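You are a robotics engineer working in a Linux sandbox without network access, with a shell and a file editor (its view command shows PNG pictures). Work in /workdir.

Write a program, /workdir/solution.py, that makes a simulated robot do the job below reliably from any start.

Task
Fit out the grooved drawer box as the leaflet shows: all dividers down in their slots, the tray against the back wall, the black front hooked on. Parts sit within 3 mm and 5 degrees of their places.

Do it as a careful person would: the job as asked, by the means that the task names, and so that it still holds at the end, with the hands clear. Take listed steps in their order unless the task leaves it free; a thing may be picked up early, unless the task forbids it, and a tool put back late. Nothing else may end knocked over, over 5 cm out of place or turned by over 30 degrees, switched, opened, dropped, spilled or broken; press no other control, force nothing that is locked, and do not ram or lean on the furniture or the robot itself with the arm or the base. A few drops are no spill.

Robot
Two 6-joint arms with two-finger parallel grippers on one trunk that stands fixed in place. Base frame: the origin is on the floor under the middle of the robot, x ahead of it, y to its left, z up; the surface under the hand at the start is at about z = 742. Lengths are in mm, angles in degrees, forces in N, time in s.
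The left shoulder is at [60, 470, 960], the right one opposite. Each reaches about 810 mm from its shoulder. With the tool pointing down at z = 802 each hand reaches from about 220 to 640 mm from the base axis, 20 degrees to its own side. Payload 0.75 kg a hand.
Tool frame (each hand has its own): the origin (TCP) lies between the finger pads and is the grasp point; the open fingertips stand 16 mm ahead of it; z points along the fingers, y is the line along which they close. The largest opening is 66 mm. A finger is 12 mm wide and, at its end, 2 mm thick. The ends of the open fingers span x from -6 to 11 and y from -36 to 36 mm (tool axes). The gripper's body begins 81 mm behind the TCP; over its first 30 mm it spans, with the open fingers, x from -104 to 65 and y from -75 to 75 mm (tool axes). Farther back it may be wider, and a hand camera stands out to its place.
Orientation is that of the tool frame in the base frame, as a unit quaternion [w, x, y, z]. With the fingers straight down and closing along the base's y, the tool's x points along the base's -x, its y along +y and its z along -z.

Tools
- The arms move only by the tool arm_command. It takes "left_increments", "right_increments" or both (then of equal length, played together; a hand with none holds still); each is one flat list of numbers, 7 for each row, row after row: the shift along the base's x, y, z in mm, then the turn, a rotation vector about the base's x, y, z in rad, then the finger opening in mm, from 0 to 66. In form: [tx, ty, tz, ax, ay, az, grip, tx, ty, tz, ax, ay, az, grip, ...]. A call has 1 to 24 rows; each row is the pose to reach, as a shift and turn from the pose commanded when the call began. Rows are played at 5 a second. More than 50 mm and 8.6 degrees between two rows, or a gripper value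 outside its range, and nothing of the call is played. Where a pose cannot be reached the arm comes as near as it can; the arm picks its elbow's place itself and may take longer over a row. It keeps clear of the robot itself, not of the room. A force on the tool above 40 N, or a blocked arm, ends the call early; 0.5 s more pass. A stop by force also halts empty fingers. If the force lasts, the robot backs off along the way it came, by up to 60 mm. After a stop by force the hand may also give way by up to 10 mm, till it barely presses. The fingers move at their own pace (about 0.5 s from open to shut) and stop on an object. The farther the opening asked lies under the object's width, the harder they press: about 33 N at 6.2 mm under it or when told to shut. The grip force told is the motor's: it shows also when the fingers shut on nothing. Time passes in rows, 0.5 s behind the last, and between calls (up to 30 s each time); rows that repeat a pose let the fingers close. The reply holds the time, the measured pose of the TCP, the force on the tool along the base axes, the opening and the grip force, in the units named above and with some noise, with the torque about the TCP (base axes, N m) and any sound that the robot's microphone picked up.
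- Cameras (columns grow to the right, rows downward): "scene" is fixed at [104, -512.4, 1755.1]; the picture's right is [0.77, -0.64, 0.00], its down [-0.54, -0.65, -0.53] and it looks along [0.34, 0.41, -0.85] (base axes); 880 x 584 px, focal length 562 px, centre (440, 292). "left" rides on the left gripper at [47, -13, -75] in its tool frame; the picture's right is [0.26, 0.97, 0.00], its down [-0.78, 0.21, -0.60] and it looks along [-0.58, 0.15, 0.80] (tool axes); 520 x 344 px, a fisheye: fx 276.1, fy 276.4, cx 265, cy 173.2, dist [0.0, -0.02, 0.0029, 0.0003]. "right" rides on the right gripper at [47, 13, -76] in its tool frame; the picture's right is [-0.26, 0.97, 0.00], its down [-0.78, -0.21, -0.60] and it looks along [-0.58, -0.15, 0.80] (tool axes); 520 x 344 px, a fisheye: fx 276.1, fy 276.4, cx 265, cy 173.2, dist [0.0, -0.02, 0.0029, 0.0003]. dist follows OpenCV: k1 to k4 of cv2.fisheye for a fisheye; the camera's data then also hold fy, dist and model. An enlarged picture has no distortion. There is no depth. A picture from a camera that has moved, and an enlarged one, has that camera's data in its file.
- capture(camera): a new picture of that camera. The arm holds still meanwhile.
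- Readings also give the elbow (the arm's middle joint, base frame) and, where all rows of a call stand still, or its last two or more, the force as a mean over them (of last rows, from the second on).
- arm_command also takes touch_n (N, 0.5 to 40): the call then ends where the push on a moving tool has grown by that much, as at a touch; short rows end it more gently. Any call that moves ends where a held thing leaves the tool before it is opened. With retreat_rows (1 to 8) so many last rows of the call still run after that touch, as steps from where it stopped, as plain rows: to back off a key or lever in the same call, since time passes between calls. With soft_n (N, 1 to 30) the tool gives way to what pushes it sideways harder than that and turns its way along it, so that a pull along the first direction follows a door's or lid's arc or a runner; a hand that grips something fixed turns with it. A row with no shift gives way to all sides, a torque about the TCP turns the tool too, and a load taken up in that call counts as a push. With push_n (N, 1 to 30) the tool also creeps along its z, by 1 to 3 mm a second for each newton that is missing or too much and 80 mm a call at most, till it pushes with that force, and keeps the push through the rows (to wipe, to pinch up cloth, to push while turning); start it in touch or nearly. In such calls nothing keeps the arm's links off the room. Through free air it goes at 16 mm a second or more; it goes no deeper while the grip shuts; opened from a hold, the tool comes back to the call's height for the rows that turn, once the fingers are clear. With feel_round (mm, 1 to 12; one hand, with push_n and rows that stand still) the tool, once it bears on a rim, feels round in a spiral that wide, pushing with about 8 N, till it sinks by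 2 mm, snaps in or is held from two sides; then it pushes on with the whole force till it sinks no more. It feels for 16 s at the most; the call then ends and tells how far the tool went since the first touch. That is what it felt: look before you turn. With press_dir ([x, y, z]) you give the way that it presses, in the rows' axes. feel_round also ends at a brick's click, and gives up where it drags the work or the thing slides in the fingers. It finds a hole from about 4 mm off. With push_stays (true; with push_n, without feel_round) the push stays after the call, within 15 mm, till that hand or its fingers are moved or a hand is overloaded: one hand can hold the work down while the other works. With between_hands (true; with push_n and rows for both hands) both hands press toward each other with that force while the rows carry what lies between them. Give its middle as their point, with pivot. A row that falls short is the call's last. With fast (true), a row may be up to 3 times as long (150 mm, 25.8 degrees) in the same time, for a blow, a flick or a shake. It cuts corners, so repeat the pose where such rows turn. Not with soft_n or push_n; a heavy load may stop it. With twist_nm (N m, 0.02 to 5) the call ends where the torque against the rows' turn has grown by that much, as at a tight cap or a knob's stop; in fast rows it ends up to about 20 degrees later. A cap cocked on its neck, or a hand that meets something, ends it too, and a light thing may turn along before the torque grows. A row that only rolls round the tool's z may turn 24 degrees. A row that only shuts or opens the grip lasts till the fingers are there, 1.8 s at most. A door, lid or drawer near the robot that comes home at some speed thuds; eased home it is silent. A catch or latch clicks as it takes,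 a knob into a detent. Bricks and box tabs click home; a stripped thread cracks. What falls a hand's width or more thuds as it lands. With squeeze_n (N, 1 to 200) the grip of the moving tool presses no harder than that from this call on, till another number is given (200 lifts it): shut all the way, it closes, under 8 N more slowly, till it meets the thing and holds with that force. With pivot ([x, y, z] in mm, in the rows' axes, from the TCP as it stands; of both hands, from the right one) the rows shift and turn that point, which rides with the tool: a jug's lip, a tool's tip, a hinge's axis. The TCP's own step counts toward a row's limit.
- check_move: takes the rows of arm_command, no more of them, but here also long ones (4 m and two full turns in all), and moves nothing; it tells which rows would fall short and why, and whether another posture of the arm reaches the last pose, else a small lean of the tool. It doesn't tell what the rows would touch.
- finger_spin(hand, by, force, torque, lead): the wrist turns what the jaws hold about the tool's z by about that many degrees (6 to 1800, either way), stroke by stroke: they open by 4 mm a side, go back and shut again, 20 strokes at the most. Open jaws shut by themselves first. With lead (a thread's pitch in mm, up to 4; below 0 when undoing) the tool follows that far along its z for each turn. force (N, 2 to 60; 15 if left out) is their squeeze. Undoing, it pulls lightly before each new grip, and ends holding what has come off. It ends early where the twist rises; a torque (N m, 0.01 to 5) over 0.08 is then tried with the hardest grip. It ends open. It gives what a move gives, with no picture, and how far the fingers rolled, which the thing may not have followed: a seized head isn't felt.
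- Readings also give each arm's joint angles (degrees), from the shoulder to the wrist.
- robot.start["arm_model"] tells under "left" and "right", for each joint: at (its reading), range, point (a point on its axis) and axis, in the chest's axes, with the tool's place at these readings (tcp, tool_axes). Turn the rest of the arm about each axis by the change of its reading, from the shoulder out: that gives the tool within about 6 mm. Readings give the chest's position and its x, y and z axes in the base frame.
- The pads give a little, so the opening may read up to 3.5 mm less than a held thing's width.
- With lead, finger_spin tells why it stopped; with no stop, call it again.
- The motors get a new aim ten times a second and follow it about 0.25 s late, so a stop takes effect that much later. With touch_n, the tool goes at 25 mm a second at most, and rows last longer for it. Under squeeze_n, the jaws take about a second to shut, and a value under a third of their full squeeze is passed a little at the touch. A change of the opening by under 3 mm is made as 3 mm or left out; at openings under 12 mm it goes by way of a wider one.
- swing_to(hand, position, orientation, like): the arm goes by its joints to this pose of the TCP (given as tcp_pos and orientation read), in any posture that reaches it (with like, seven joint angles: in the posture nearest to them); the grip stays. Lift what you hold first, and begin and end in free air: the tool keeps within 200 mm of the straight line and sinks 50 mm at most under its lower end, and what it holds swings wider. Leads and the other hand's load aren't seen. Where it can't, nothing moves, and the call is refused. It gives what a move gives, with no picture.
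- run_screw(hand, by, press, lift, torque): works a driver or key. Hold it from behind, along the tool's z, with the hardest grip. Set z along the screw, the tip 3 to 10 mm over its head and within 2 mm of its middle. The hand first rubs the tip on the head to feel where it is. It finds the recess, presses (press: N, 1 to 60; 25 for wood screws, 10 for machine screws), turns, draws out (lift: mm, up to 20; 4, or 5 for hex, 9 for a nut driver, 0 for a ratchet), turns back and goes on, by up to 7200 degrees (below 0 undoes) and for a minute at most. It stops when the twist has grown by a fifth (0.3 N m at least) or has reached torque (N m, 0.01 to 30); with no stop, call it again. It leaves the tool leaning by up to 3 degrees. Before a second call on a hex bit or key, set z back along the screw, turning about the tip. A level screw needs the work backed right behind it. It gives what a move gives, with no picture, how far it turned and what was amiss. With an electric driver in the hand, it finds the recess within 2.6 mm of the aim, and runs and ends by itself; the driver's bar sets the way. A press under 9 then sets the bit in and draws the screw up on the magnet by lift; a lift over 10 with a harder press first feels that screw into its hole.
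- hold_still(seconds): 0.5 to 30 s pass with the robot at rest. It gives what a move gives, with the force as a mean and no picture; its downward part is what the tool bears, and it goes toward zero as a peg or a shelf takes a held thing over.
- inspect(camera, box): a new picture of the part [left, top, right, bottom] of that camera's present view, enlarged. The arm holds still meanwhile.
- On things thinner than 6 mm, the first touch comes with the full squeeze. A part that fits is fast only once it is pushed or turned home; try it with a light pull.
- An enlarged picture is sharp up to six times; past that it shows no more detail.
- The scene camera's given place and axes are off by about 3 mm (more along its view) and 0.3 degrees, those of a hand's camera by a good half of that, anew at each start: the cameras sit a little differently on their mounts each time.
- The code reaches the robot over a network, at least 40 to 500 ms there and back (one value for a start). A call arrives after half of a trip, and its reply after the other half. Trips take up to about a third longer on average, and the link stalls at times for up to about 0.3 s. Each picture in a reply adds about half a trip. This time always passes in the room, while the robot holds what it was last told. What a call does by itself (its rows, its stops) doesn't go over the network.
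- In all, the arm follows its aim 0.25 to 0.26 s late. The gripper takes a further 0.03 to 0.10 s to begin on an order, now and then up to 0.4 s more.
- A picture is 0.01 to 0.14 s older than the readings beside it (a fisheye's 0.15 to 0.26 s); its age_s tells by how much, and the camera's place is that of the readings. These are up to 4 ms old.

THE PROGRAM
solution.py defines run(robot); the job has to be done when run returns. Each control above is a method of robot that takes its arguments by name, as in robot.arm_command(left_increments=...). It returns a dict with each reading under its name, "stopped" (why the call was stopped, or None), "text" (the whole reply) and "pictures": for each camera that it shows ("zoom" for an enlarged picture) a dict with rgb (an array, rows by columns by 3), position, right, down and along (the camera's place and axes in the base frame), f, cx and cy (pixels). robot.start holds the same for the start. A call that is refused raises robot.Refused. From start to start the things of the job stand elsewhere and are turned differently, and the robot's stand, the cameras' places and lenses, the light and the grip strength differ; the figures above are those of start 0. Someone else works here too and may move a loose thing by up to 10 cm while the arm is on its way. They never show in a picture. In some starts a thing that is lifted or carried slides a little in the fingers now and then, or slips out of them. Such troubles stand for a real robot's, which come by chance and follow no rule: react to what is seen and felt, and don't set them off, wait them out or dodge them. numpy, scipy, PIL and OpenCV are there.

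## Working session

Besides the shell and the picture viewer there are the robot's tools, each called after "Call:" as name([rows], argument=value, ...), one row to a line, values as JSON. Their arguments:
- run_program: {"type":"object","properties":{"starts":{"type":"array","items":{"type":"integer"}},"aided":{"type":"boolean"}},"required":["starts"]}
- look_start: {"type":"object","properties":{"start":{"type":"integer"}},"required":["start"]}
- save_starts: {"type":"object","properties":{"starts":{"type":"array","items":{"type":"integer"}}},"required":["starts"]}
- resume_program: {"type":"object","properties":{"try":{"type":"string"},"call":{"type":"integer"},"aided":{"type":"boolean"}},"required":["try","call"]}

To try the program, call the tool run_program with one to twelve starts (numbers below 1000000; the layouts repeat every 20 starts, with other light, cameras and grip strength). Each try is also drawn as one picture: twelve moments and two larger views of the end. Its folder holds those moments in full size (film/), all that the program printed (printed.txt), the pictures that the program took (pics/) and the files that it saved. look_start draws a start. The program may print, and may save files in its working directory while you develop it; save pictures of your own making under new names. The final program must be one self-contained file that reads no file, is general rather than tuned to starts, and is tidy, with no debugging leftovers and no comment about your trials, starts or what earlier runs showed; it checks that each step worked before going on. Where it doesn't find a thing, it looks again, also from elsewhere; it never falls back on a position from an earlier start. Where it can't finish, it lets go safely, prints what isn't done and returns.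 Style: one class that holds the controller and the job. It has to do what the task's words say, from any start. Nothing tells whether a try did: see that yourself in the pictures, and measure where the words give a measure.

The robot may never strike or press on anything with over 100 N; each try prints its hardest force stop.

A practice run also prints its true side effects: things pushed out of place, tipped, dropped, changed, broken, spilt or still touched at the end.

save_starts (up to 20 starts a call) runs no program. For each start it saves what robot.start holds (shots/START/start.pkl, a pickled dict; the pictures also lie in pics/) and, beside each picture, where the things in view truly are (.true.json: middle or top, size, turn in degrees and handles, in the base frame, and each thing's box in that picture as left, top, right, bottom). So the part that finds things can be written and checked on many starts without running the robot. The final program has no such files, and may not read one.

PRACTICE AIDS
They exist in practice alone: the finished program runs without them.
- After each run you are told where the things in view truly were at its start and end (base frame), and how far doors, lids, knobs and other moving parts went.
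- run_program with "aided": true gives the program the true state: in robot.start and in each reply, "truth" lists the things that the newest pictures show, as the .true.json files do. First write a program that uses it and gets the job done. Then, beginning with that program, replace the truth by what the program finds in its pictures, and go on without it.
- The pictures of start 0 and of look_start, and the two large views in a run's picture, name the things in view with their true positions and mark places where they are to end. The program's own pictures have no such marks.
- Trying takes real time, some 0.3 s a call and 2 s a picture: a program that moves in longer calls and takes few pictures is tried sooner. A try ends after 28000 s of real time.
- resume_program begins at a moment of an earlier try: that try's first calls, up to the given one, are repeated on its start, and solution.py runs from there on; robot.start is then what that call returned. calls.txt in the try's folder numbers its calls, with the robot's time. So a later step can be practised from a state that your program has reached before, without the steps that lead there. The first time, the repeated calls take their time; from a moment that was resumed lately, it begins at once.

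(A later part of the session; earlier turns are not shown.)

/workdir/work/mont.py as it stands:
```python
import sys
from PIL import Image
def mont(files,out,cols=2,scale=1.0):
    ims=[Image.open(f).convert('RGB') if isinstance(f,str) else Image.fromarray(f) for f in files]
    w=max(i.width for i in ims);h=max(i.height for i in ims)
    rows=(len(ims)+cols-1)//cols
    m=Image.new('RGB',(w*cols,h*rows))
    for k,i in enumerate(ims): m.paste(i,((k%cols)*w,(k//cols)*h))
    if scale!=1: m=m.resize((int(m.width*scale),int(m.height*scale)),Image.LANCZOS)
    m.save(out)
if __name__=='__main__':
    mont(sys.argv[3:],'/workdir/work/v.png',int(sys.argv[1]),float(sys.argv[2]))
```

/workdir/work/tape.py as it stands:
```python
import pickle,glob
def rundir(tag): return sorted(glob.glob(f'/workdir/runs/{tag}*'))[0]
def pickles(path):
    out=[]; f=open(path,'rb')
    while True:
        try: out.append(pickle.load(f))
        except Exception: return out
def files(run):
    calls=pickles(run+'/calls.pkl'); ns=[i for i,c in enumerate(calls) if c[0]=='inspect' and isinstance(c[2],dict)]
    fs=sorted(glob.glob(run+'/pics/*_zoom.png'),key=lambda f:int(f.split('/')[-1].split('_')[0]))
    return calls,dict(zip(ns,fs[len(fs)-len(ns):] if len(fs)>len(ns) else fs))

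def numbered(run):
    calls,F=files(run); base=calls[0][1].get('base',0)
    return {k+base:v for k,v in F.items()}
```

```bash
cd /workdir/runs; awk '/place cross divider 2/{f=1} f{print}' 018_start42/log.txt | cut -c1-330 | head -40; tail -12 018_start42/calls.txt; cat > ../work/tr.py <<'E'
"""python3 tr.py RUN from to [name]: truth and readings along calls"""
import sys,tape,numpy as np
calls=tape.pickles(tape.rundir(sys.argv[1])+'/calls.pkl'); base=calls[0][1].get('base',0); key=sys.argv[4] if len(sys.argv)>4 else None
for n in range(int(sys.argv[2]),min(int(sys.argv[3])+1,len(calls)+base)):
    name,kw,r=calls[n-base]
    if not isinstance(r,dict): print(n,name,r); continue
    s=f'{n} {name[:7]}'
    if 'left_tcp_pos' in r: s+=f" t{r['clock']:.0f}"+''.join(f" {h[0].upper()}{np.round(r[h+'_tcp_pos']).astype(int)} o{r[h+'_opening']} F{np.round(r[h+'_ft_force']).astype(int)}" for h in ('left','right') if name!='arm_command' or h+'_increments' in kw)+(f" {r['stopped']}" if r['stopped'] else '')
    if key: s+=' '+str([(t['centre'],t['yaw'],t['tilt']) for t in r.get('truth') or [] if key in t['name']])
    print(s)
E
cd ../work; python3 tr.py 018_start42 386 394 cross
```

```text
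[371 t701] place cross divider 2
[371 t701] pick cross divider 2
[372 t704] travel left [496. 366. 881.] True
    #375s divider rack: 0.82 n15 d[-0.   0.1  0. ][-0.  0.  0.]
    #376l divider rack: 0.71 n198 d[-0.  -0.1  0.5][-0.1  0.  -0. ]
    #375s #376l cross divider 2: 0.76 n98 d[-0.2 -0.1  0.1][-0.1 -0.   0. ]
    #380l divider rack: 0.77 n128 d[-0.4 -0.2 -0.3][0.  0.1 0. ]
    #380l cross divider 2: 0.79 n86 d[-0. -0. -0.][ 0. -0.  0.]
    [381] settle True [ 0.9 -1.6  2. ] [-0.26 -0.18 -0.24] F[-0.9, -0.3, -1.9]
    [383] settle True [-0.3 -0.5  0.2] [ 0.04  0.03 -0.26] F[-1.7, -0.7, -1.8]
    [384] jaws left 4.8 33.1N
   pick -> left 1.2s
[384 t726] insert cross divider 2 left
STOPPED 385 arm_command stopped in row 5 (left hand): the held thing left the tool; the commanded pose is now the measured one
LOST cross divider 2 [558. 346. 786.] clock: 729.7
left_tcp_pos: [498.1, 363.4, 826.9]
left_orientation: [0.1, 0.127, 0.987, -0.024]
left_ft_force: [-0.7, -0.4, -0.8]
left_mean force: [-1.38, -0.1, -0.66]
left_ft_torque: [0.03, -0.24, -0.04]
left_opening: 0.0
left_grip_force: 25.5
left_joint angles: [12.9, 23.9, 0.0, 104.8, 2.6, 39.6, -
[387 t730] travel left [ 262.  564. 1020.]
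[387 t730] anchor left
[390 t740] travel right [  79. -692. 1020.]
  box: [501.3   4.7 742. ] yaw -121.8 tilt 0.0 in None side 32
  divider rack: [553.  326.3 739.8] yaw -17.0 tilt 0.0 in None side 0
  long divider 1: [469.7  24.2 749.7] yaw -121.9 tilt 0.2 in box side 0
  long divider 2: [533.4 -14.3 750.1] yaw -121.8 tilt 0.2 in box side 0
  cross divider 1: [450.8 -77.4 749.8] yaw -31.7 tilt 0.1 in box side 0
  cross divider 2: [557.7 345.6 785.6] yaw -17.3 tilt 0.2 in None side 0
  short divider 1: [571.4 386.5 747.8] yaw -17.0 tilt 0.0 in divider rack side 0
  short divider 2: [583.7 426.7 747.8] yaw -17.0 tilt 0.0 in divider rack side 0
  front holder: [ 475.  -334.3  739.9] yaw 5.8 tilt 0.1 in None side 0
  front: [ 475.  -334.3  747.9] yaw 5.8 tilt 0.1 in front holder side 0
  tray: [ 636.5 -489.3  739.9] yaw 158.5 tilt 0.0 in None side 0
  small holder: [ 432.8 -459.   739.9] yaw -157.8 tilt 0.1 in None side 0
  tray divider 1: [ 441.2 -479.4  747.9] yaw -157.8 tilt 0.1 in small holder side 0
  tray divider 2: [ 424.5 -438.7  747.9] yaw -157.8 tilt 0.1 in small holder side 0
383 725.1 s arm_command
384 726.5 s arm_command
385 728.6 s arm_command
386 729.7 s hold_still
387 729.7 s capture
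388 731.0 s swing_to
389 736.3 s arm_command
390 740.3 s arm_command
391 745.8 s arm_command
392 751.1 s arm_command
393 756.5 s arm_command
394 757.8 s arm_command
386 hold_st t730 L[498 363 827] o0.0 F[-1  0 -1] R[ 460 -230 1143] o65.8 F[ 0  1 -1] [([455.0, -79.0, 771.0], -32.0, 0), ([558.0, 346.0, 769.0], -17.0, 0)]
387 capture [([455.0, -79.0, 771.0], -32.0, 0), ([558.0, 346.0, 769.0], -17.0, 0)]
388 swing_t t731 L[498 364 827] o0.0 F[ 0  2 -2] R[ 460 -230 1143] o65.8 F[ 1 -1  0] [([455.0, -79.0, 771.0], -32.0, 0), ([558.0, 346.0, 769.0], -17.0, 0)]
389 arm_com t736 L[376 527 976] o0.0 F[9 1 0] [([455.0, -79.0, 771.0], -32.0, 0), ([558.0, 346.0, 769.0], -17.0, 0)]
390 arm_com t740 L[ 264  564 1024] o0.0 F[-2 -1 -1] [([455.0, -79.0, 771.0], -32.0, 0), ([558.0, 346.0, 769.0], -17.0, 0)]
391 arm_com t746 R[ 456 -501 1111] o65.8 F[12 -4  3] [([455.0, -79.0, 771.0], -32.0, 0), ([558.0, 346.0, 769.0], -17.0, 0)]
392 arm_com t751 R[ 285 -684 1070] o65.8 F[ 6 -7  4] [([455.0, -79.0, 771.0], -32.0, 0), ([558.0, 346.0, 769.0], -17.0, 0)]
393 arm_com t756 R[  68 -694 1022] o65.8 F[ 1 -7  3] [([455.0, -79.0, 771.0], -32.0, 0), ([558.0, 346.0, 769.0], -17.0, 0)]
394 arm_com t758 R[  68 -694 1022] o65.8 F[0 1 2] [([455.0, -79.0, 771.0], -32.0, 0), ([558.0, 346.0, 769.0], -17.0, 0)]
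```

View /workdir/runs/018_start42/film.png

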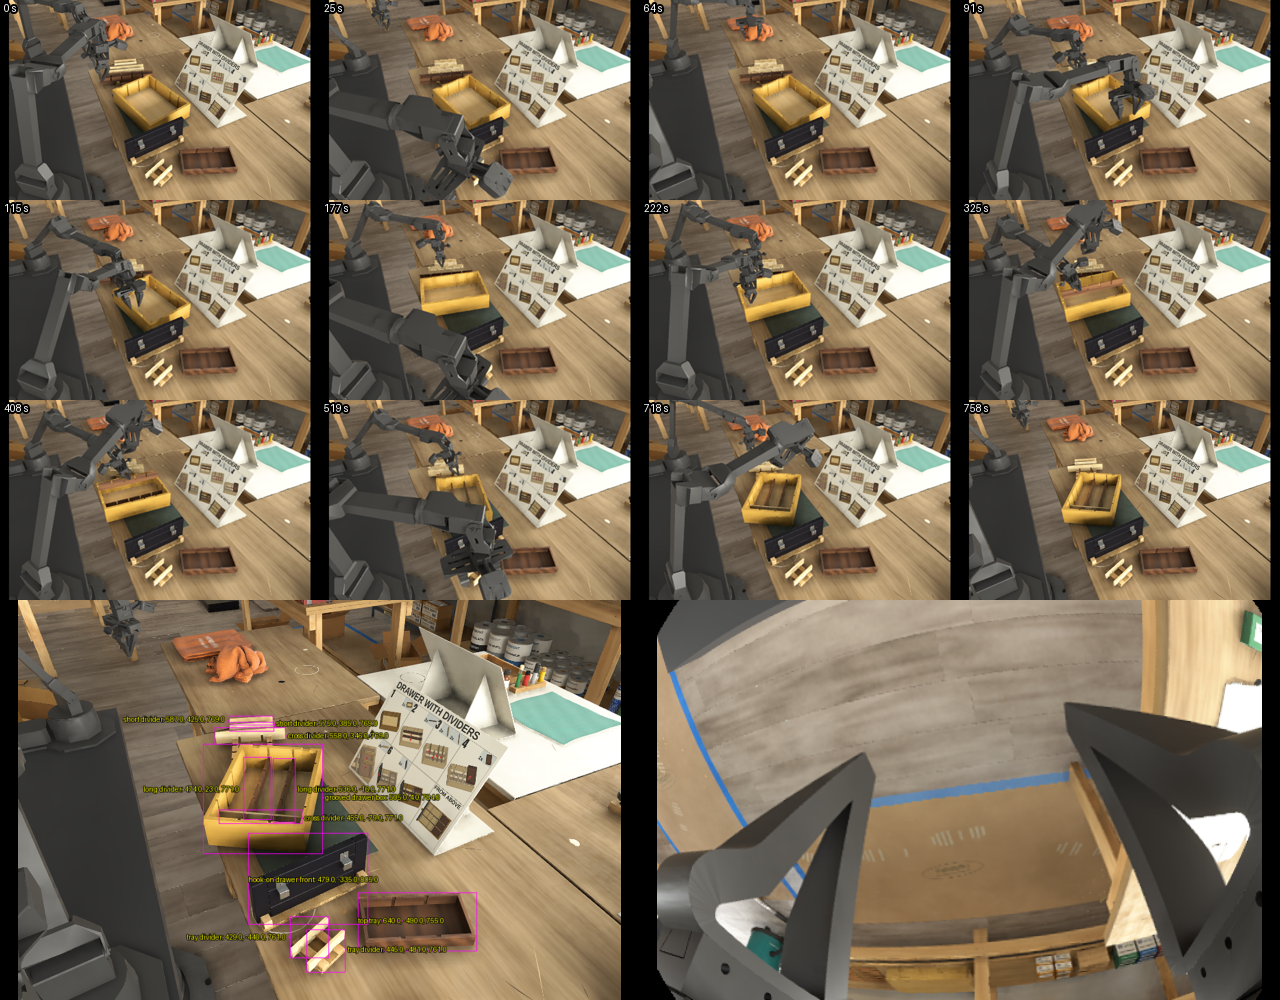

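```bash
cd /workdir/runs; for s in 42 51; do echo == $s; grep "\] place\|\] drag\|STOP\|pick -> None\|lack\|find" 018_start$s/log.txt | cut -c1-100 | sed 's/  */ /g' | tr '\n' ';'; done; echo; echo == 49;  awk '/place tray divider 1/{f=1} f{print}' 018_start49/log.txt | cut -c1-130 | head -40
```

```text
== 42
[9 t32] find box;[11 t32] find divider rack;[13 t32] find front holder;[15 t32] find tray;[17 t32] find small holder;[20 t32] place long divider 1;[20 t32] drag 15 to [500. 47.] -7;[59 t137] drag 3 to [497. 28.] -1; route lack 27 rows 41 gaps 12 2@2 62; route lack 14 rows 47 gaps 23 -29@43 -28; route lack 9 rows 42 gaps 23 23@0 30;[169 t356] place long divider 2;[233 t439] place cross divider 1;[233 t439] drag 27 to [497. 6.] -122; route lack 11 rows 21 gaps 71 15@19 15;[265 t500] drag 7 to [501. 8.] -123; route lack 21 rows 26 gaps 15 -37@22 -28; route lack 20 rows 49 gaps 50 -13@46 -8;[371 t701] place cross divider 2;STOPPED 385 arm_command stopped in row 5 (left hand): the held thing left the tool; the commanded po;== 51
[9 t32] find box;[11 t32] find divider rack;[13 t32] find front holder;[15 t32] find tray;[17 t32] find small holder;[20 t32] place long divider 1;[20 t32] drag 19 to [383. -23.] -175;[133 t248] place long divider 2;[133 t248] drag 3 to [371. -13.] 177;[283 t477] place cross divider 1;[344 t569] place cross divider 2;[421 t691] place short divider 1;[479 t797] place short divider 2;[547 t913] place tray;[612 t1041] place tray divider 1;[669 t1148] place tray divider 2;[758 t1299] place front;[758 t1299] drag 14 to [418. -85.] 117; route lack 51 rows 73 gaps 111 -27@69 -18; route lack 16 rows 65 gaps 57 14@64 14;
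== 49
[526 t867] place tray divider 1
[526 t867] pick tray divider 1
[526 t867] travel left [517. 406. 869.] True
    #532s small holder: 0.21 n81 d[-3.3 -4.4 -0.1][-0. -0.  0.]
    #532s small holder wide: 0.23 n86 d[ -1.4 -16.8  -0. ][ 0.  -0.   4.2]
    #533l small holder: 0.15 n76 d[-0.7 -1.8  1. ][-0.1 -0.  -0.1]
    #533l small holder wide: 0.28 n68 d[-16.5  -2.1  -0.1][ 0.   0.  -0.2]
    #532s #533l tray divider 1: 0.14 n81 d[ 1.   2.8 -0.1][-0.1  0.  -0.1]
    #532s #533l tray divider 1 wide: 0.16 n71 d[-16.2   3.7  -5.8][-0.9  7.  -0.3]
[534 t895] find small holder [504.56 429.2 ] (130, 130)
    #536s small holder: 0.22 n86 d[-0.2  1.1  0. ][-0.  -0.  -3.3]
    #537s small holder: 0.24 n85 d[-11.  -25.    0.1][-0.  -0.  -0.2]
[537 t895] travel left [ 443.  519. 1198.]
    #542l small holder: 0.36 n90 d[ 7.8 -7.1  0. ][-0.2 -0.   0.2]
    #543l small holder: 0.39 n90 d[ 2.4 -2.1 -0.1][-0.2 -0.   0.2]
[543 t911] travel left [ 499.  335. 1119.]
    #549l small holder: 0.18 n77 d[-0.3  3.5 -0.2][ 0.  -0.  -3.4]
    #550l small holder: 0.27 n80 d[ 8.6 -6.9 -0.6][ 0.  -0.1  0.1]
[550 t931] travel left [ 165.   78. 1020.]
[553 t947] travel right [ 262. -564. 1020.]
  box: [356.4  10.  742.5] yaw -99.9 tilt 0.1 in None side 29
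  divider rack: [520.7 339.1 739.9] yaw -6.6 tilt 0.1 in None side 0
  long divider 1: [320.2  16.4 750.3] yaw -99.9 tilt 0.4 in box side 0
  long divider 2: [392.9   3.4 750.3] yaw -99.9 tilt 0.4 in box side 0
  cross divider 1: [340.3 -85.5 750.5] yaw -10.0 tilt 0.5 in box side 0
  cross divider 2: [351.1 -22.  750.7] yaw -9.9 tilt 0.2 in box side 0
  short divider 1: [322.7  47.9 750.6] yaw 169.9 tilt 0.2 in box side 28
  short divider 2: [413.7  97.2 750.5] yaw -10.0 tilt 0.1 in box side 28
  front holder: [378.4 611.3 740. ] yaw -180.0 tilt 0.0 in None side 0
  front: [378.4 611.3 748. ] yaw -180.0 tilt 0.0 in front holder side 0
  tray: [337.7 -93.1 792.7] yaw 170.1 tilt 0.1 in box side 0
  small holder: [504.6 429.2 740. ] yaw 173.7 tilt 0.0 in None side 0
  tray divider 1: [502.1 407.3 748. ] yaw 173.7 tilt 0.0 in small holder side 0
  tray divider 2: [507.  451.1 748. ] yaw 173.7 tilt 0.0 in small holder side 0
  left offsets [ 0.63  0.34  0.35 -1.21 -0.35 -2.8 ] sag [ 0.    1.3   0.37 -0.04  0.06 -0.02] fric [0.2  0.84 0.28 0.32 0.17 0.12
  right offsets [-0.38  0.33 -0.41  0.34  1.44  2.78] sag [ 0.    1.23  0.53 -0.04 -0.03  0.04] fric [0.17 0.78 0.34 0.23 0.22 0.2
  mat 324.0 leaflet [ 661. -107.  805.] [100.   220.18  65.  ]
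```

```bash
cd /workdir/runs; grep "\] place\|\] drag\|STOP\|pick ->\|lack\|find" 018_start52/log.txt | cut -c1-100 | sed 's/  */ /g' | tr '\n' ';' | cut -c1-3500; tail -18 018_start52/log.txt | grep "box:\|mat\|front"
```

```text
[7 t27] find box;[9 t27] find divider rack;[11 t27] find front holder;[13 t27] find tray;[20 t56] find small holder;[23 t56] place long divider 1;[23 t56] drag 11 to [500. 132.] 10; pick -> left 1.5s; route lack 13 rows 33 gaps 41 -16@32 -16;[127 t266] place long divider 2; pick -> left 1.8s;[191 t360] place cross divider 1; pick -> left 1.3s;[281 t509] place cross divider 2; pick -> left 1.2s; route lack 22 rows 40 gaps 47 -0@38 5;[360 t658] place short divider 1; pick -> left 1.2s; route lack 32 rows 33 gaps 40 3@14 21;[430 t801] place short divider 2; pick -> left 1.2s;[491 t906] place tray;[491 t906] drag 35 to [508. -52.] -179;[525 t981] drag 23 to [500. -50.] 180;[559 t1048] drag 7 to [500. -49.] -176; pick -> right 1.0s; route lack 41 rows 38 gaps 47 -26@37 -26;[655 t1238] place tray divider 1; pick -> right 1.4s;[700 t1339] place tray divider 2; pick -> right 1.1s;[747 t1426] place front;[747 t1426] drag 19 to [517. 36.] 92; route lack 32 rows 56 gaps 158 -39@46 -33;[776 t1505] drag 19 to [515. 36.] 93;[796 t1540] drag 19 to [513. 37.] 93;[816 t1573] drag 19 to [512. 38.] 93;[836 t1605] drag 19 to [510. 38.] 93;[856 t1638] drag 19 to [508. 39.] 93;[876 t1670] drag 19 to [507. 39.] 94; pick -> None 0.1s;[898 t1706] drag 19 to [506. 40.] 94;[918 t1738] drag 19 to [504. 40.] 94;[938 t1771] drag 19 to [503. 41.] 94;[958 t1805] drag 19 to [501. 41.] 94;[978 t1838] drag 19 to [511. 30.] 94;[999 t1872] drag 20 to [509. 31.] 94;[1019 t1907] drag 20 to [508. 31.] 94; pick -> None 0.1s;[1039 t1940] drag 20 to [506. 32.] 95;[1059 t1975] drag 20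 to [505. 32.] 95;[1079 t2008] drag 20 to [503. 33.] 95;[1096 t2030] drag 20 to [503. 33.] 95;[1116 t2062] drag 20 to [501. 34.] 95;[1136 t2094] drag 20 to [500. 34.] 95;[1156 t2128] drag 21 to [498. 35.] 95; pick -> None 0.1s;[1176 t2163] drag 21 to [509. 47.] 95;[1196 t2198] drag 21 to [507. 48.] 95;[1216 t2231] drag 21 to [505. 48.] 96;[1236 t2265] drag 21 to [504. 49.] 96;[1256 t2298] drag 21 to [502. 49.] 96;[1277 t2333] drag 21 to [500. 50.] 96;[1298 t2368] drag 22 to [511. 38.] 96; pick -> None 0.2s;[1318 t2403] drag 22 to [509. 39.] 97;[1340 t2440] drag 22 to [507. 39.] 97;[1360 t2474] drag 22 to [505. 40.] 97;[1380 t2507] drag 22 to [503. 40.] 97;[1400 t2540] drag 22 to [501. 41.] 97;[1420 t2573] drag 22 to [500. 41.] 98;[1441 t2608] drag 23 to [498. 42.] 98; pick -> None 0.1s;[1461 t2641] drag 23 to [496. 43.] 98;[1481 t2674] drag 27 to [506. 55.] 79;[1501 t2711] drag 25 to [529. 32.] 89;[1521 t2746] drag 25 to [503. 32.] 89;[1541 t2783] drag 25 to [501. 33.] 90;[1562 t2818] drag 26 to [499. 33.] 90;[1582 t2854] drag 26 to [521. 34.] 90; pick -> None 0.2s;[1602 t2890] drag 26 to [519. 34.] 91;[1623 t2927] drag 26 to [517. 35.] 91;[1643 t2960] drag 26 to [516. 35.] 91;[1663 t2997] drag 26 to [513. 35.] 91;[1683 t3030] drag 26 to [512. 36.] 92;[1704 t3066] drag 27 to [510. 36.] 92;[1724 t3102] drag 27 to [509. 36.] 92; pick -> None 0.1s;[1744 t3135] drag 27 to [507. 37.] 93;[1764 t3169] drag 27 to [506. 37.] 93;[1784 t3203] drag 27 to [504. 37.] 93;[1804 t3237] drag 27 to [502. 38.] 94;[1824 t3270] drag 27 to [501. 38.] 94;[1844 t3304] drag 27 to [499. 38.] 94;[1864 t3338] drag 28 to [498. 38.] 95; pick -> None 0.1s;
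  box: [412.2 -21.3 742.5] yaw -164.8 tilt 0.1 in None side 32
  front holder: [ 484.5 -236.1  739.9] yaw -177.3 tilt 0.1 in None side 0
  front: [ 484.5 -236.1  747.9] yaw -177.3 tilt 0.1 in front holder side 0
  mat 458.33740812278234 leaflet [770.  36. 805.] [100. 300.  65.]
```

```bash
cd /workdir/runs; awk '/^\[747 .*drag/{f=1} /^\[816 /{exit} f{print}' 018_start52/log.txt | cut -c1-150; cd ../work; python3 tr.py 018_start52 777 796 box
```

```text
[747 t1426] drag 19 to [517.  36.] 92
[747 t1426] travel left [330.  31. 917.] True
      route lack 32 rows 56 gaps 158 -39@46 -33
[747 t1426] travel right [ 262. -564. 1020.]
    #754s box: 0.86 n267 d[ 0. -0.  0.][-0.  0.  0.]
    #755l box: 0.65 n155 d[-0.3  2.5  0.5][ 0.2 -0.  -0.1]
[757 t1462] travel right [ 546. -168.  918.] False
    #761s box: 0.86 n267 d[ 0. -0.  0.][-0.  0.  0.]
    #762r box: 0.68 n107 d[-0.8 -0.1 -0.1][ 0.1  0.1 -0. ]
    #766l box: 0.71 n136 d[-0.  -0.3 -0.4][ 0.  -0.1  0.1]
    [767] settle True [ 0.6 -1.6 -0.2] [-0.24 -0.06 -0.06] F[1.2, -4.1, -0.4]
    [769] settle True [-0.3  0.  -0.6] [-0.   -0.   -0.04] F[3.9, -8.2, -1.5]
    [770] jaws left 19.4 33.2N
    #774s box: 0.32 n268 d[ 0.  0. -0.][ 0. -0. -0.]
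    #774s box wide: 0.86 n276 d[ 1.6 -0.7 -0. ][-0.  -0.   0.3]
    #775l box: 0.74 n140 d[-0.2  0.6  0.2][ 0.1 -0.  -0.1]
   drag -> None 2.3s
[776 t1505] drag 19 to [515.  36.] 93
[776 t1505] travel left [334.  25. 918.] True
    #778s box: 0.86 n268 d[ 0. -0.  0.][-0.  0.  0.]
    #779l box: 0.69 n243 d[-0.1  0.2  0.2][-0.  0. -0.]
[780 t1514] travel right [ 545. -167.  918.] False
    #782s box: 0.87 n268 d[ 0. -0.  0.][-0. -0.  0.]
    #783r box: 0.68 n106 d[ 0.4  0.1 -0.2][ 0.1 -0.  -0. ]
    #787l box: 0.73 n168 d[ 0.6  0.  -0.1][-0.1 -0.   0. ]
    [788] settle True [0.1 1.1 0.1] [-0.07 -0.07  0.09] F[0.9, -1.4, -0.4]
    [789] settle True [ 0.3  0.9 -0.3] [ 0.03 -0.16  0.1 ] F[0.0, 0.1, -1.0]
    [790] jaws left 19.4 33.0N
    #794s box: 0.22 n275 d[ 0. -0. -0.][ 0.  0. -0.]
    #794s box wide: 0.86 n287 d[ 1.8 -0.7 -0. ][-0.  -0.   0.1]
    #795l box: 0.77 n181 d[-0.5  0.1  0.3][-0.   0.   0.1]
   drag -> None 1.7s
[796 t1540] drag 19 to [513.  37.] 93
[796 t1540] travel left [332.  25. 918.] True
    #798s box: 0.87 n271 d[ 0.  0. -0.][-0.  0.  0.]
    #799l box: 0.67 n250 d[ 0.3  0.2 -0.1][ 0.  -0.  -0.1]
[800 t1546] travel right [ 545. -165.  918.] False
    #802s box: 0.87 n270 d[ 0.  0. -0.][-0.  0.  0.]
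    #803r box: 0.61 n105 d[-0.2 -0.2  0.2][ 0.  0. -0.]
    #807l box: 0.73 n169 d[ 0.1 -0.2 -0.1][-0.  -0.   0.1]
    [808] settle True [-0.1  0.5  0. ] [ 0.01 -0.01 -0.15] F[-0.7, 0.1, -1.8]
    [809] settle True [-0.5  0.9 -2. ] [0.26 0.06 0.11] F[0.1, 1.1, -2.0]
    [810] jaws left 19.4 32.9N
    #814s box: 0.30 n278 d[ 0.  -0.1 -0. ][ 0. -0. -0.]
    #814s box wide: 0.87 n286 d[ 1.5 -0.6  0. ][-0.  -0.   0.2]
    #815l box: 0.78 n181 d[-0.1  0.6  0.2][ 0.   0.  -0.1]
   drag -> None 1.5s
777 arm_com t1511 L[334  11 917] o65.4 F[ 4 -6  0] [([508.0, -49.0, 784.0], -178.0, 0)]
778 inspect [([508.0, -49.0, 784.0], -178.0, 0)]
779 inspect [([508.0, -49.0, 784.0], -178.0, 0)]
780 hold_st t1514 L[334  11 917] o65.4 F[ 3 -6 -2] R[ 552 -169  918] o65.7 F[-3 -2  0] [([508.0, -49.0, 784.0], -178.0, 0)]
781 arm_com t1516 R[ 551 -168  917] o65.7 F[13  8  3] [([508.0, -49.0, 784.0], -178.0, 0)]
782 inspect [([508.0, -49.0, 784.0], -178.0, 0)]
783 inspect [([508.0, -49.0, 784.0], -178.0, 0)]
784 hold_st t1518 L[333  10 918] o65.4 F[ 2 -5 -2] R[ 551 -168  917] o65.7 F[11  6  3] [([508.0, -49.0, 784.0], -178.0, 0)]
785 arm_com t1520 L[333  11 918] o38.4 F[ 6 -9  1] [([508.0, -49.0, 784.0], -178.0, 0)]
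786 arm_com t1522 L[333  11 857] o38.4 F[ 1 -2  0] [([508.0, -49.0, 784.0], -178.0, 0)]
787 inspect [([508.0, -49.0, 784.0], -178.0, 0)]
788 hold_st t1524 L[333  11 857] o38.4 F[ 1 -1  0] R[ 551 -168  917] o65.7 F[7 5 2] [([508.0, -49.0, 784.0], -178.0, 0)]
789 arm_com t1526 L[334  10 825] o38.4 F[ 0  0 -1] [([508.0, -49.0, 784.0], -178.0, 0)]
790 arm_com t1532 L[335  11 825] o19.4 F[ 1  0 -2] [([507.0, -48.0, 784.0], -178.0, 0)]
791 arm_com t1534 L[334  11 825] o38.4 F[ 0  1 -2] [([507.0, -48.0, 784.0], -178.0, 0)]
792 arm_com t1536 L[334  11 868] o38.4 F[ 4 -6  0] [([507.0, -48.0, 784.0], -178.0, 0)]
793 arm_com t1538 L[333  12 868] o65.4 F[-1  1 -2] [([507.0, -48.0, 784.0], -178.0, 0)]
794 inspect [([507.0, -48.0, 784.0], -178.0, 0)]
795 inspect [([507.0, -48.0, 784.0], -178.0, 0)]
796 hold_st t1540 L[334  12 868] o65.4 F[ 0  1 -2] R[ 551 -168  917] o65.7 F[3 1 0] [([507.0, -48.0, 784.0], -178.0, 0)]
```

```bash
cd /workdir/runs; head -32 018_start49/log.txt | cut -c1-120; cd ../work; python3 fits.py 018_start49 10 14 15 16 17 18 -c 3 -s 0.55
```

```text
[0 t0] travel left [ 165.   78. 1020.]
[0 t0] anchor left
[2 t7] travel right [ 262. -564. 1020.]
[2 t7] anchor right
[6 t20] find box
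    #8s box: 0.86 n365 d[-9.9 -4.5  8. ][ 0.2 -0.2  0.1]
      side box 28.5
[8 t20] find divider rack
    #10s divider rack: 0.77 n613 d[-0.8  1.2  0.3][-0.1 -0.1 -0.4]
    #10s divider rack: 0.49 n586 d[ 0.5 -0.9 -0. ][ 0.1  0.1 -0.4]
[10 t20] find front holder
    #12s front holder: 0.20 n149 d[-4.2  6.3 -0. ][-0. -0.  0.]
    #12s front holder: 0.35 n113 d[-3.4 -3.4  0.1][-0.   0.   0.1]
    #13s front holder: 0.25 n151 d[-24.3   3.3   0.1][-0.  -0.   0.1]
    #13s front holder: 0.44 n115 d[24.3 -3.2  0.1][0.  0.  0.1]
[13 t20] find tray
[14 t20] travel right [ 437. -423. 1202.]
    #19r tray: 0.63 n248 d[-0.8  0.9  3.8][0.8 0.7 1. ]
[19 t50] find small holder
    #21s small holder: 0.22 n83 d[-8.   5.4  0.2][ 0.   0.  -0.8]
    #21s small holder: 0.28 n83 d[ 2.7 -2.1  0. ][ 0.   0.  -5.7]
    #22s small holder: 0.18 n85 d[ 8.3  1.9 -0.3][-0.  -0.  -2.7]
    #22s small holder: 0.23 n85 d[-8.8  1.1 -0.1][ 0.  -0.  -6.7]
[22 t50] travel right [ 437. -423. 1202.]
    #25r small holder: 0.37 n80 d[-0.4 -0.2 -0.9][-0.1  0.2 -0.2]
    #25r small holder: 0.38 n82 d[ 0.3  0.2 -0.9][ 0.1 -0.2 -0.2]
    #26r small holder: 0.30 n81 d[-0.9 -2.2  0.2][ 0.   0.1 -6.2]
    #26r small holder: 0.27 n81 d[1.3 2.7 1.6][-0.3 -0.  -5.9]
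[26 t58] travel left [ 437.  408. 1198.]
    #31l small holder: 0.51 n87 d[1.8 2.2 4.7][-1.7  0.  -5.9]
    #31l small holder: 0.45 n86 d[-1.7 -2.1  0.5][ 0.7  0.  -6.1]
[32 t73] place long divider 1Traceback (most recent call last):
  File "/workdir/work/fits.py", line 17, in <module>
    im=np.array(Image.open(F[n]).convert('RGB')); im=np.clip((im/255.)**.75*255,0,255).astype(np.uint8)
                           ~^^^
KeyError: 15
```

View /workdir/work/v.png

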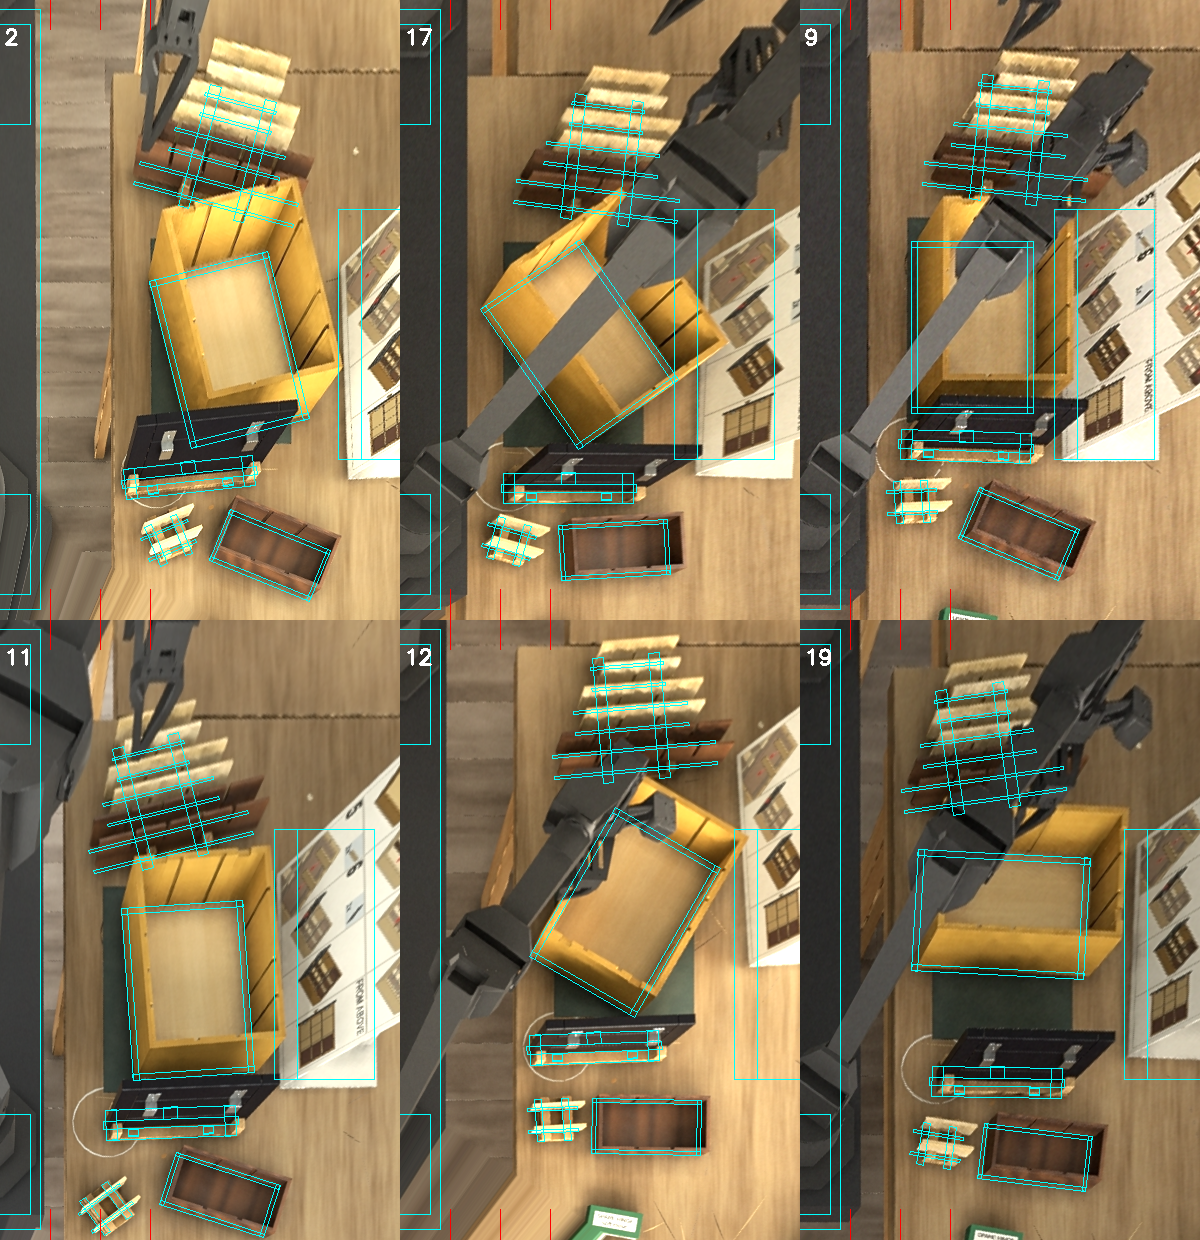

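```bash
cd /workdir/work; python3 fits.py 018_start49 11 12 13 18 24 25 -c 3 -s 0.55
```

```text
(no output)
```

View /workdir/work/v.png

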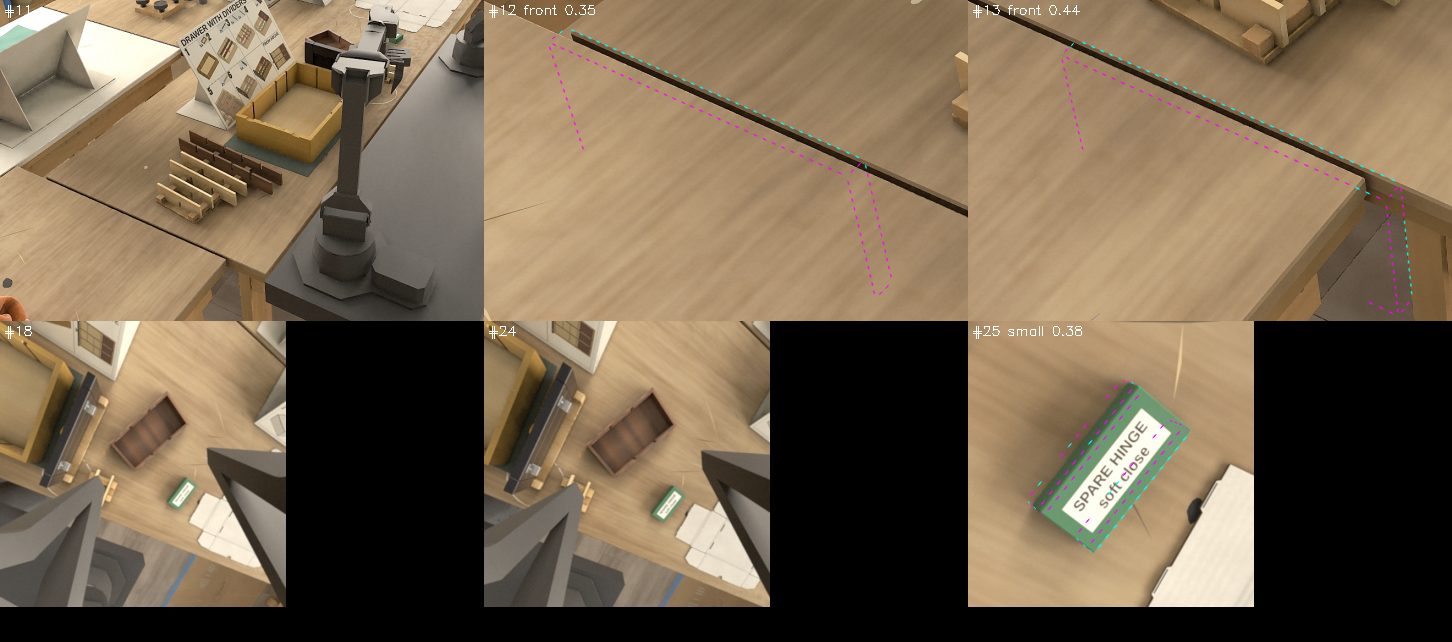

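```bash
cd /workdir/work; cat > moved.py <<'E'
"""python3 moved.py RUN...: when standing things truly changed place"""
import sys,tape,numpy as np,re
for tag in sys.argv[1:]:
    run=tape.rundir(tag); calls=tape.pickles(run+'/calls.pkl'); last={}; base=calls[0][1].get('base',0)
    marks=[(int(a),b) for a,b in re.findall(r'^\[(\d+) t\d+\] (insert .*|pick .*|drag .*)$',open(run+'/log.txt').read(),re.M)]
    for n,(name,kw,r) in enumerate(calls):
        if not isinstance(r,dict): continue
        for t in r.get('truth') or []:
            k=t['name']
            if 'divider' in k and 'holder' not in k or 'mailer' in k: continue
            p=np.array(t['centre']); 
            if k in last and np.abs(p-last[k][0]).max()>4 and last[k][0][2]<806 and abs(p[2]-last[k][0][2])<3:
                print(tag,k,last[k][0],last[k][2],'->',p,t['yaw'],'calls',last[k][1],n+base,[m for m in marks if m[0]<n+base][-1:])
            last[k]=p,n+base,t['yaw']
E
python3 moved.py 018_start42 018_start49 018_start51 016_start23 016_start20 | cut -c1-200; python3 moved.py 018_start52 | head -8| cut -c1-200
```

```text
018_start42 grooved drawer box [560. -79. 785.] -76.0 -> [520.  18. 785.] -21.0 calls 49 50 [(20, 'drag 15 to [500.  47.] -7')]
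018_start42 grooved drawer box [520.  18. 785.] -21.0 -> [510.  42. 786.] -11.0 calls 50 51 [(20, 'drag 15 to [500.  47.] -7')]
018_start42 grooved drawer box [511.  42. 785.] -11.0 -> [501.  29. 784.] -2.0 calls 90 91 [(59, 'drag 3 to [497.  28.] -1')]
018_start42 grooved drawer box [501.  29. 785.] -2.0 -> [525. -43. 785.] -55.0 calls 255 256 [(233, 'drag 27 to [497.   6.] -122')]
018_start42 grooved drawer box [529. -41. 784.] -103.0 -> [505.   4. 785.] -122.0 calls 296 297 [(265, 'drag 7 to [501.   8.] -123')]
018_start42 divider holder [554. 313. 751.] -105.0 -> [557. 325. 751.] -107.0 calls 296 297 [(265, 'drag 7 to [501.   8.] -123')]
018_start49 grooved drawer box [445. -35. 784.] -90.0 -> [357.  10. 785.] -100.0 calls 55 56 [(32, 'drag 9 to [361.  10.] -100')]
018_start49 hook-on drawer front [ 432. -273.  805.] -92.0 -> [ 433. -216.  805.] -92.0 calls 476 477 [(473, 'insert tray right')]
018_start51 grooved drawer box [ 476. -122.  785.] -86.0 -> [416. -80. 786.] -144.0 calls 45 46 [(20, 'drag 19 to [383. -23.] -175')]
018_start51 grooved drawer box [416. -80. 786.] -144.0 -> [381. -24. 786.] -173.0 calls 46 47 [(20, 'drag 19 to [383. -23.] -175')]
018_start51 grooved drawer box [381. -25. 784.] -174.0 -> [371. -13. 784.] 177.0 calls 156 157 [(133, 'drag 3 to [371. -13.] 177')]
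018_start51 grooved drawer box [371. -12. 784.] 177.0 -> [419. -98. 784.] 123.0 calls 788 789 [(758, 'drag 14 to [418. -85.] 117')]
018_start51 grooved drawer box [419. -98. 784.] 123.0 -> [417. -89. 785.] 119.0 calls 789 790 [(758, 'drag 14 to [418. -85.] 117')]
016_start23 grooved drawer box [491.  -1. 784.] -174.0 -> [410.  59. 785.] -173.0 calls 40 41 [(19, 'drag 8 to [405.  50.] -174')]
016_start23 grooved drawer box [410.  59. 784.] -173.0 -> [402. -46. 784.] 168.0 calls 428 429 [(408, 'drag 10 to [398. -53.] 167')]
016_start23 top tray [ 558. -384.  755.] -93.0 -> [ 547. -451.  755.] -96.0 calls 445 446 [(437, 'pick tray')]
016_start20 grooved drawer box [495. -35. 784.] -90.0 -> [401.  36. 785.] -100.0 calls 40 41 [(19, 'drag 9 to [396.  39.] -100')]
016_start20 grooved drawer box [401.  36. 784.] -100.0 -> [413. -10. 784.] -42.0 calls 497 498 [(477, 'drag 21 to [412. -94.] -0')]
016_start20 grooved drawer box [413. -10. 784.] -42.0 -> [415. -93. 784.] -1.0 calls 498 499 [(477, 'drag 21 to [412. -94.] -0')]
018_start52 grooved drawer box [550.  35. 784.] 60.0 -> [501. 126. 786.] 11.0 calls 47 48 [(23, 'drag 11 to [500. 132.] 10')]
018_start52 grooved drawer box [501. 126. 784.] 11.0 -> [513.  57. 784.] 69.0 calls 515 516 [(491, 'drag 35 to [508. -52.] -179')]
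018_start52 grooved drawer box [516.  58. 784.] 128.0 -> [517.  10. 784.] 154.0 calls 550 551 [(525, 'drag 23 to [500. -50.] 180')]
018_start52 grooved drawer box [517.  10. 784.] 154.0 -> [510. -50. 784.] -178.0 calls 582 583 [(559, 'drag 7 to [500. -49.] -176')]
```

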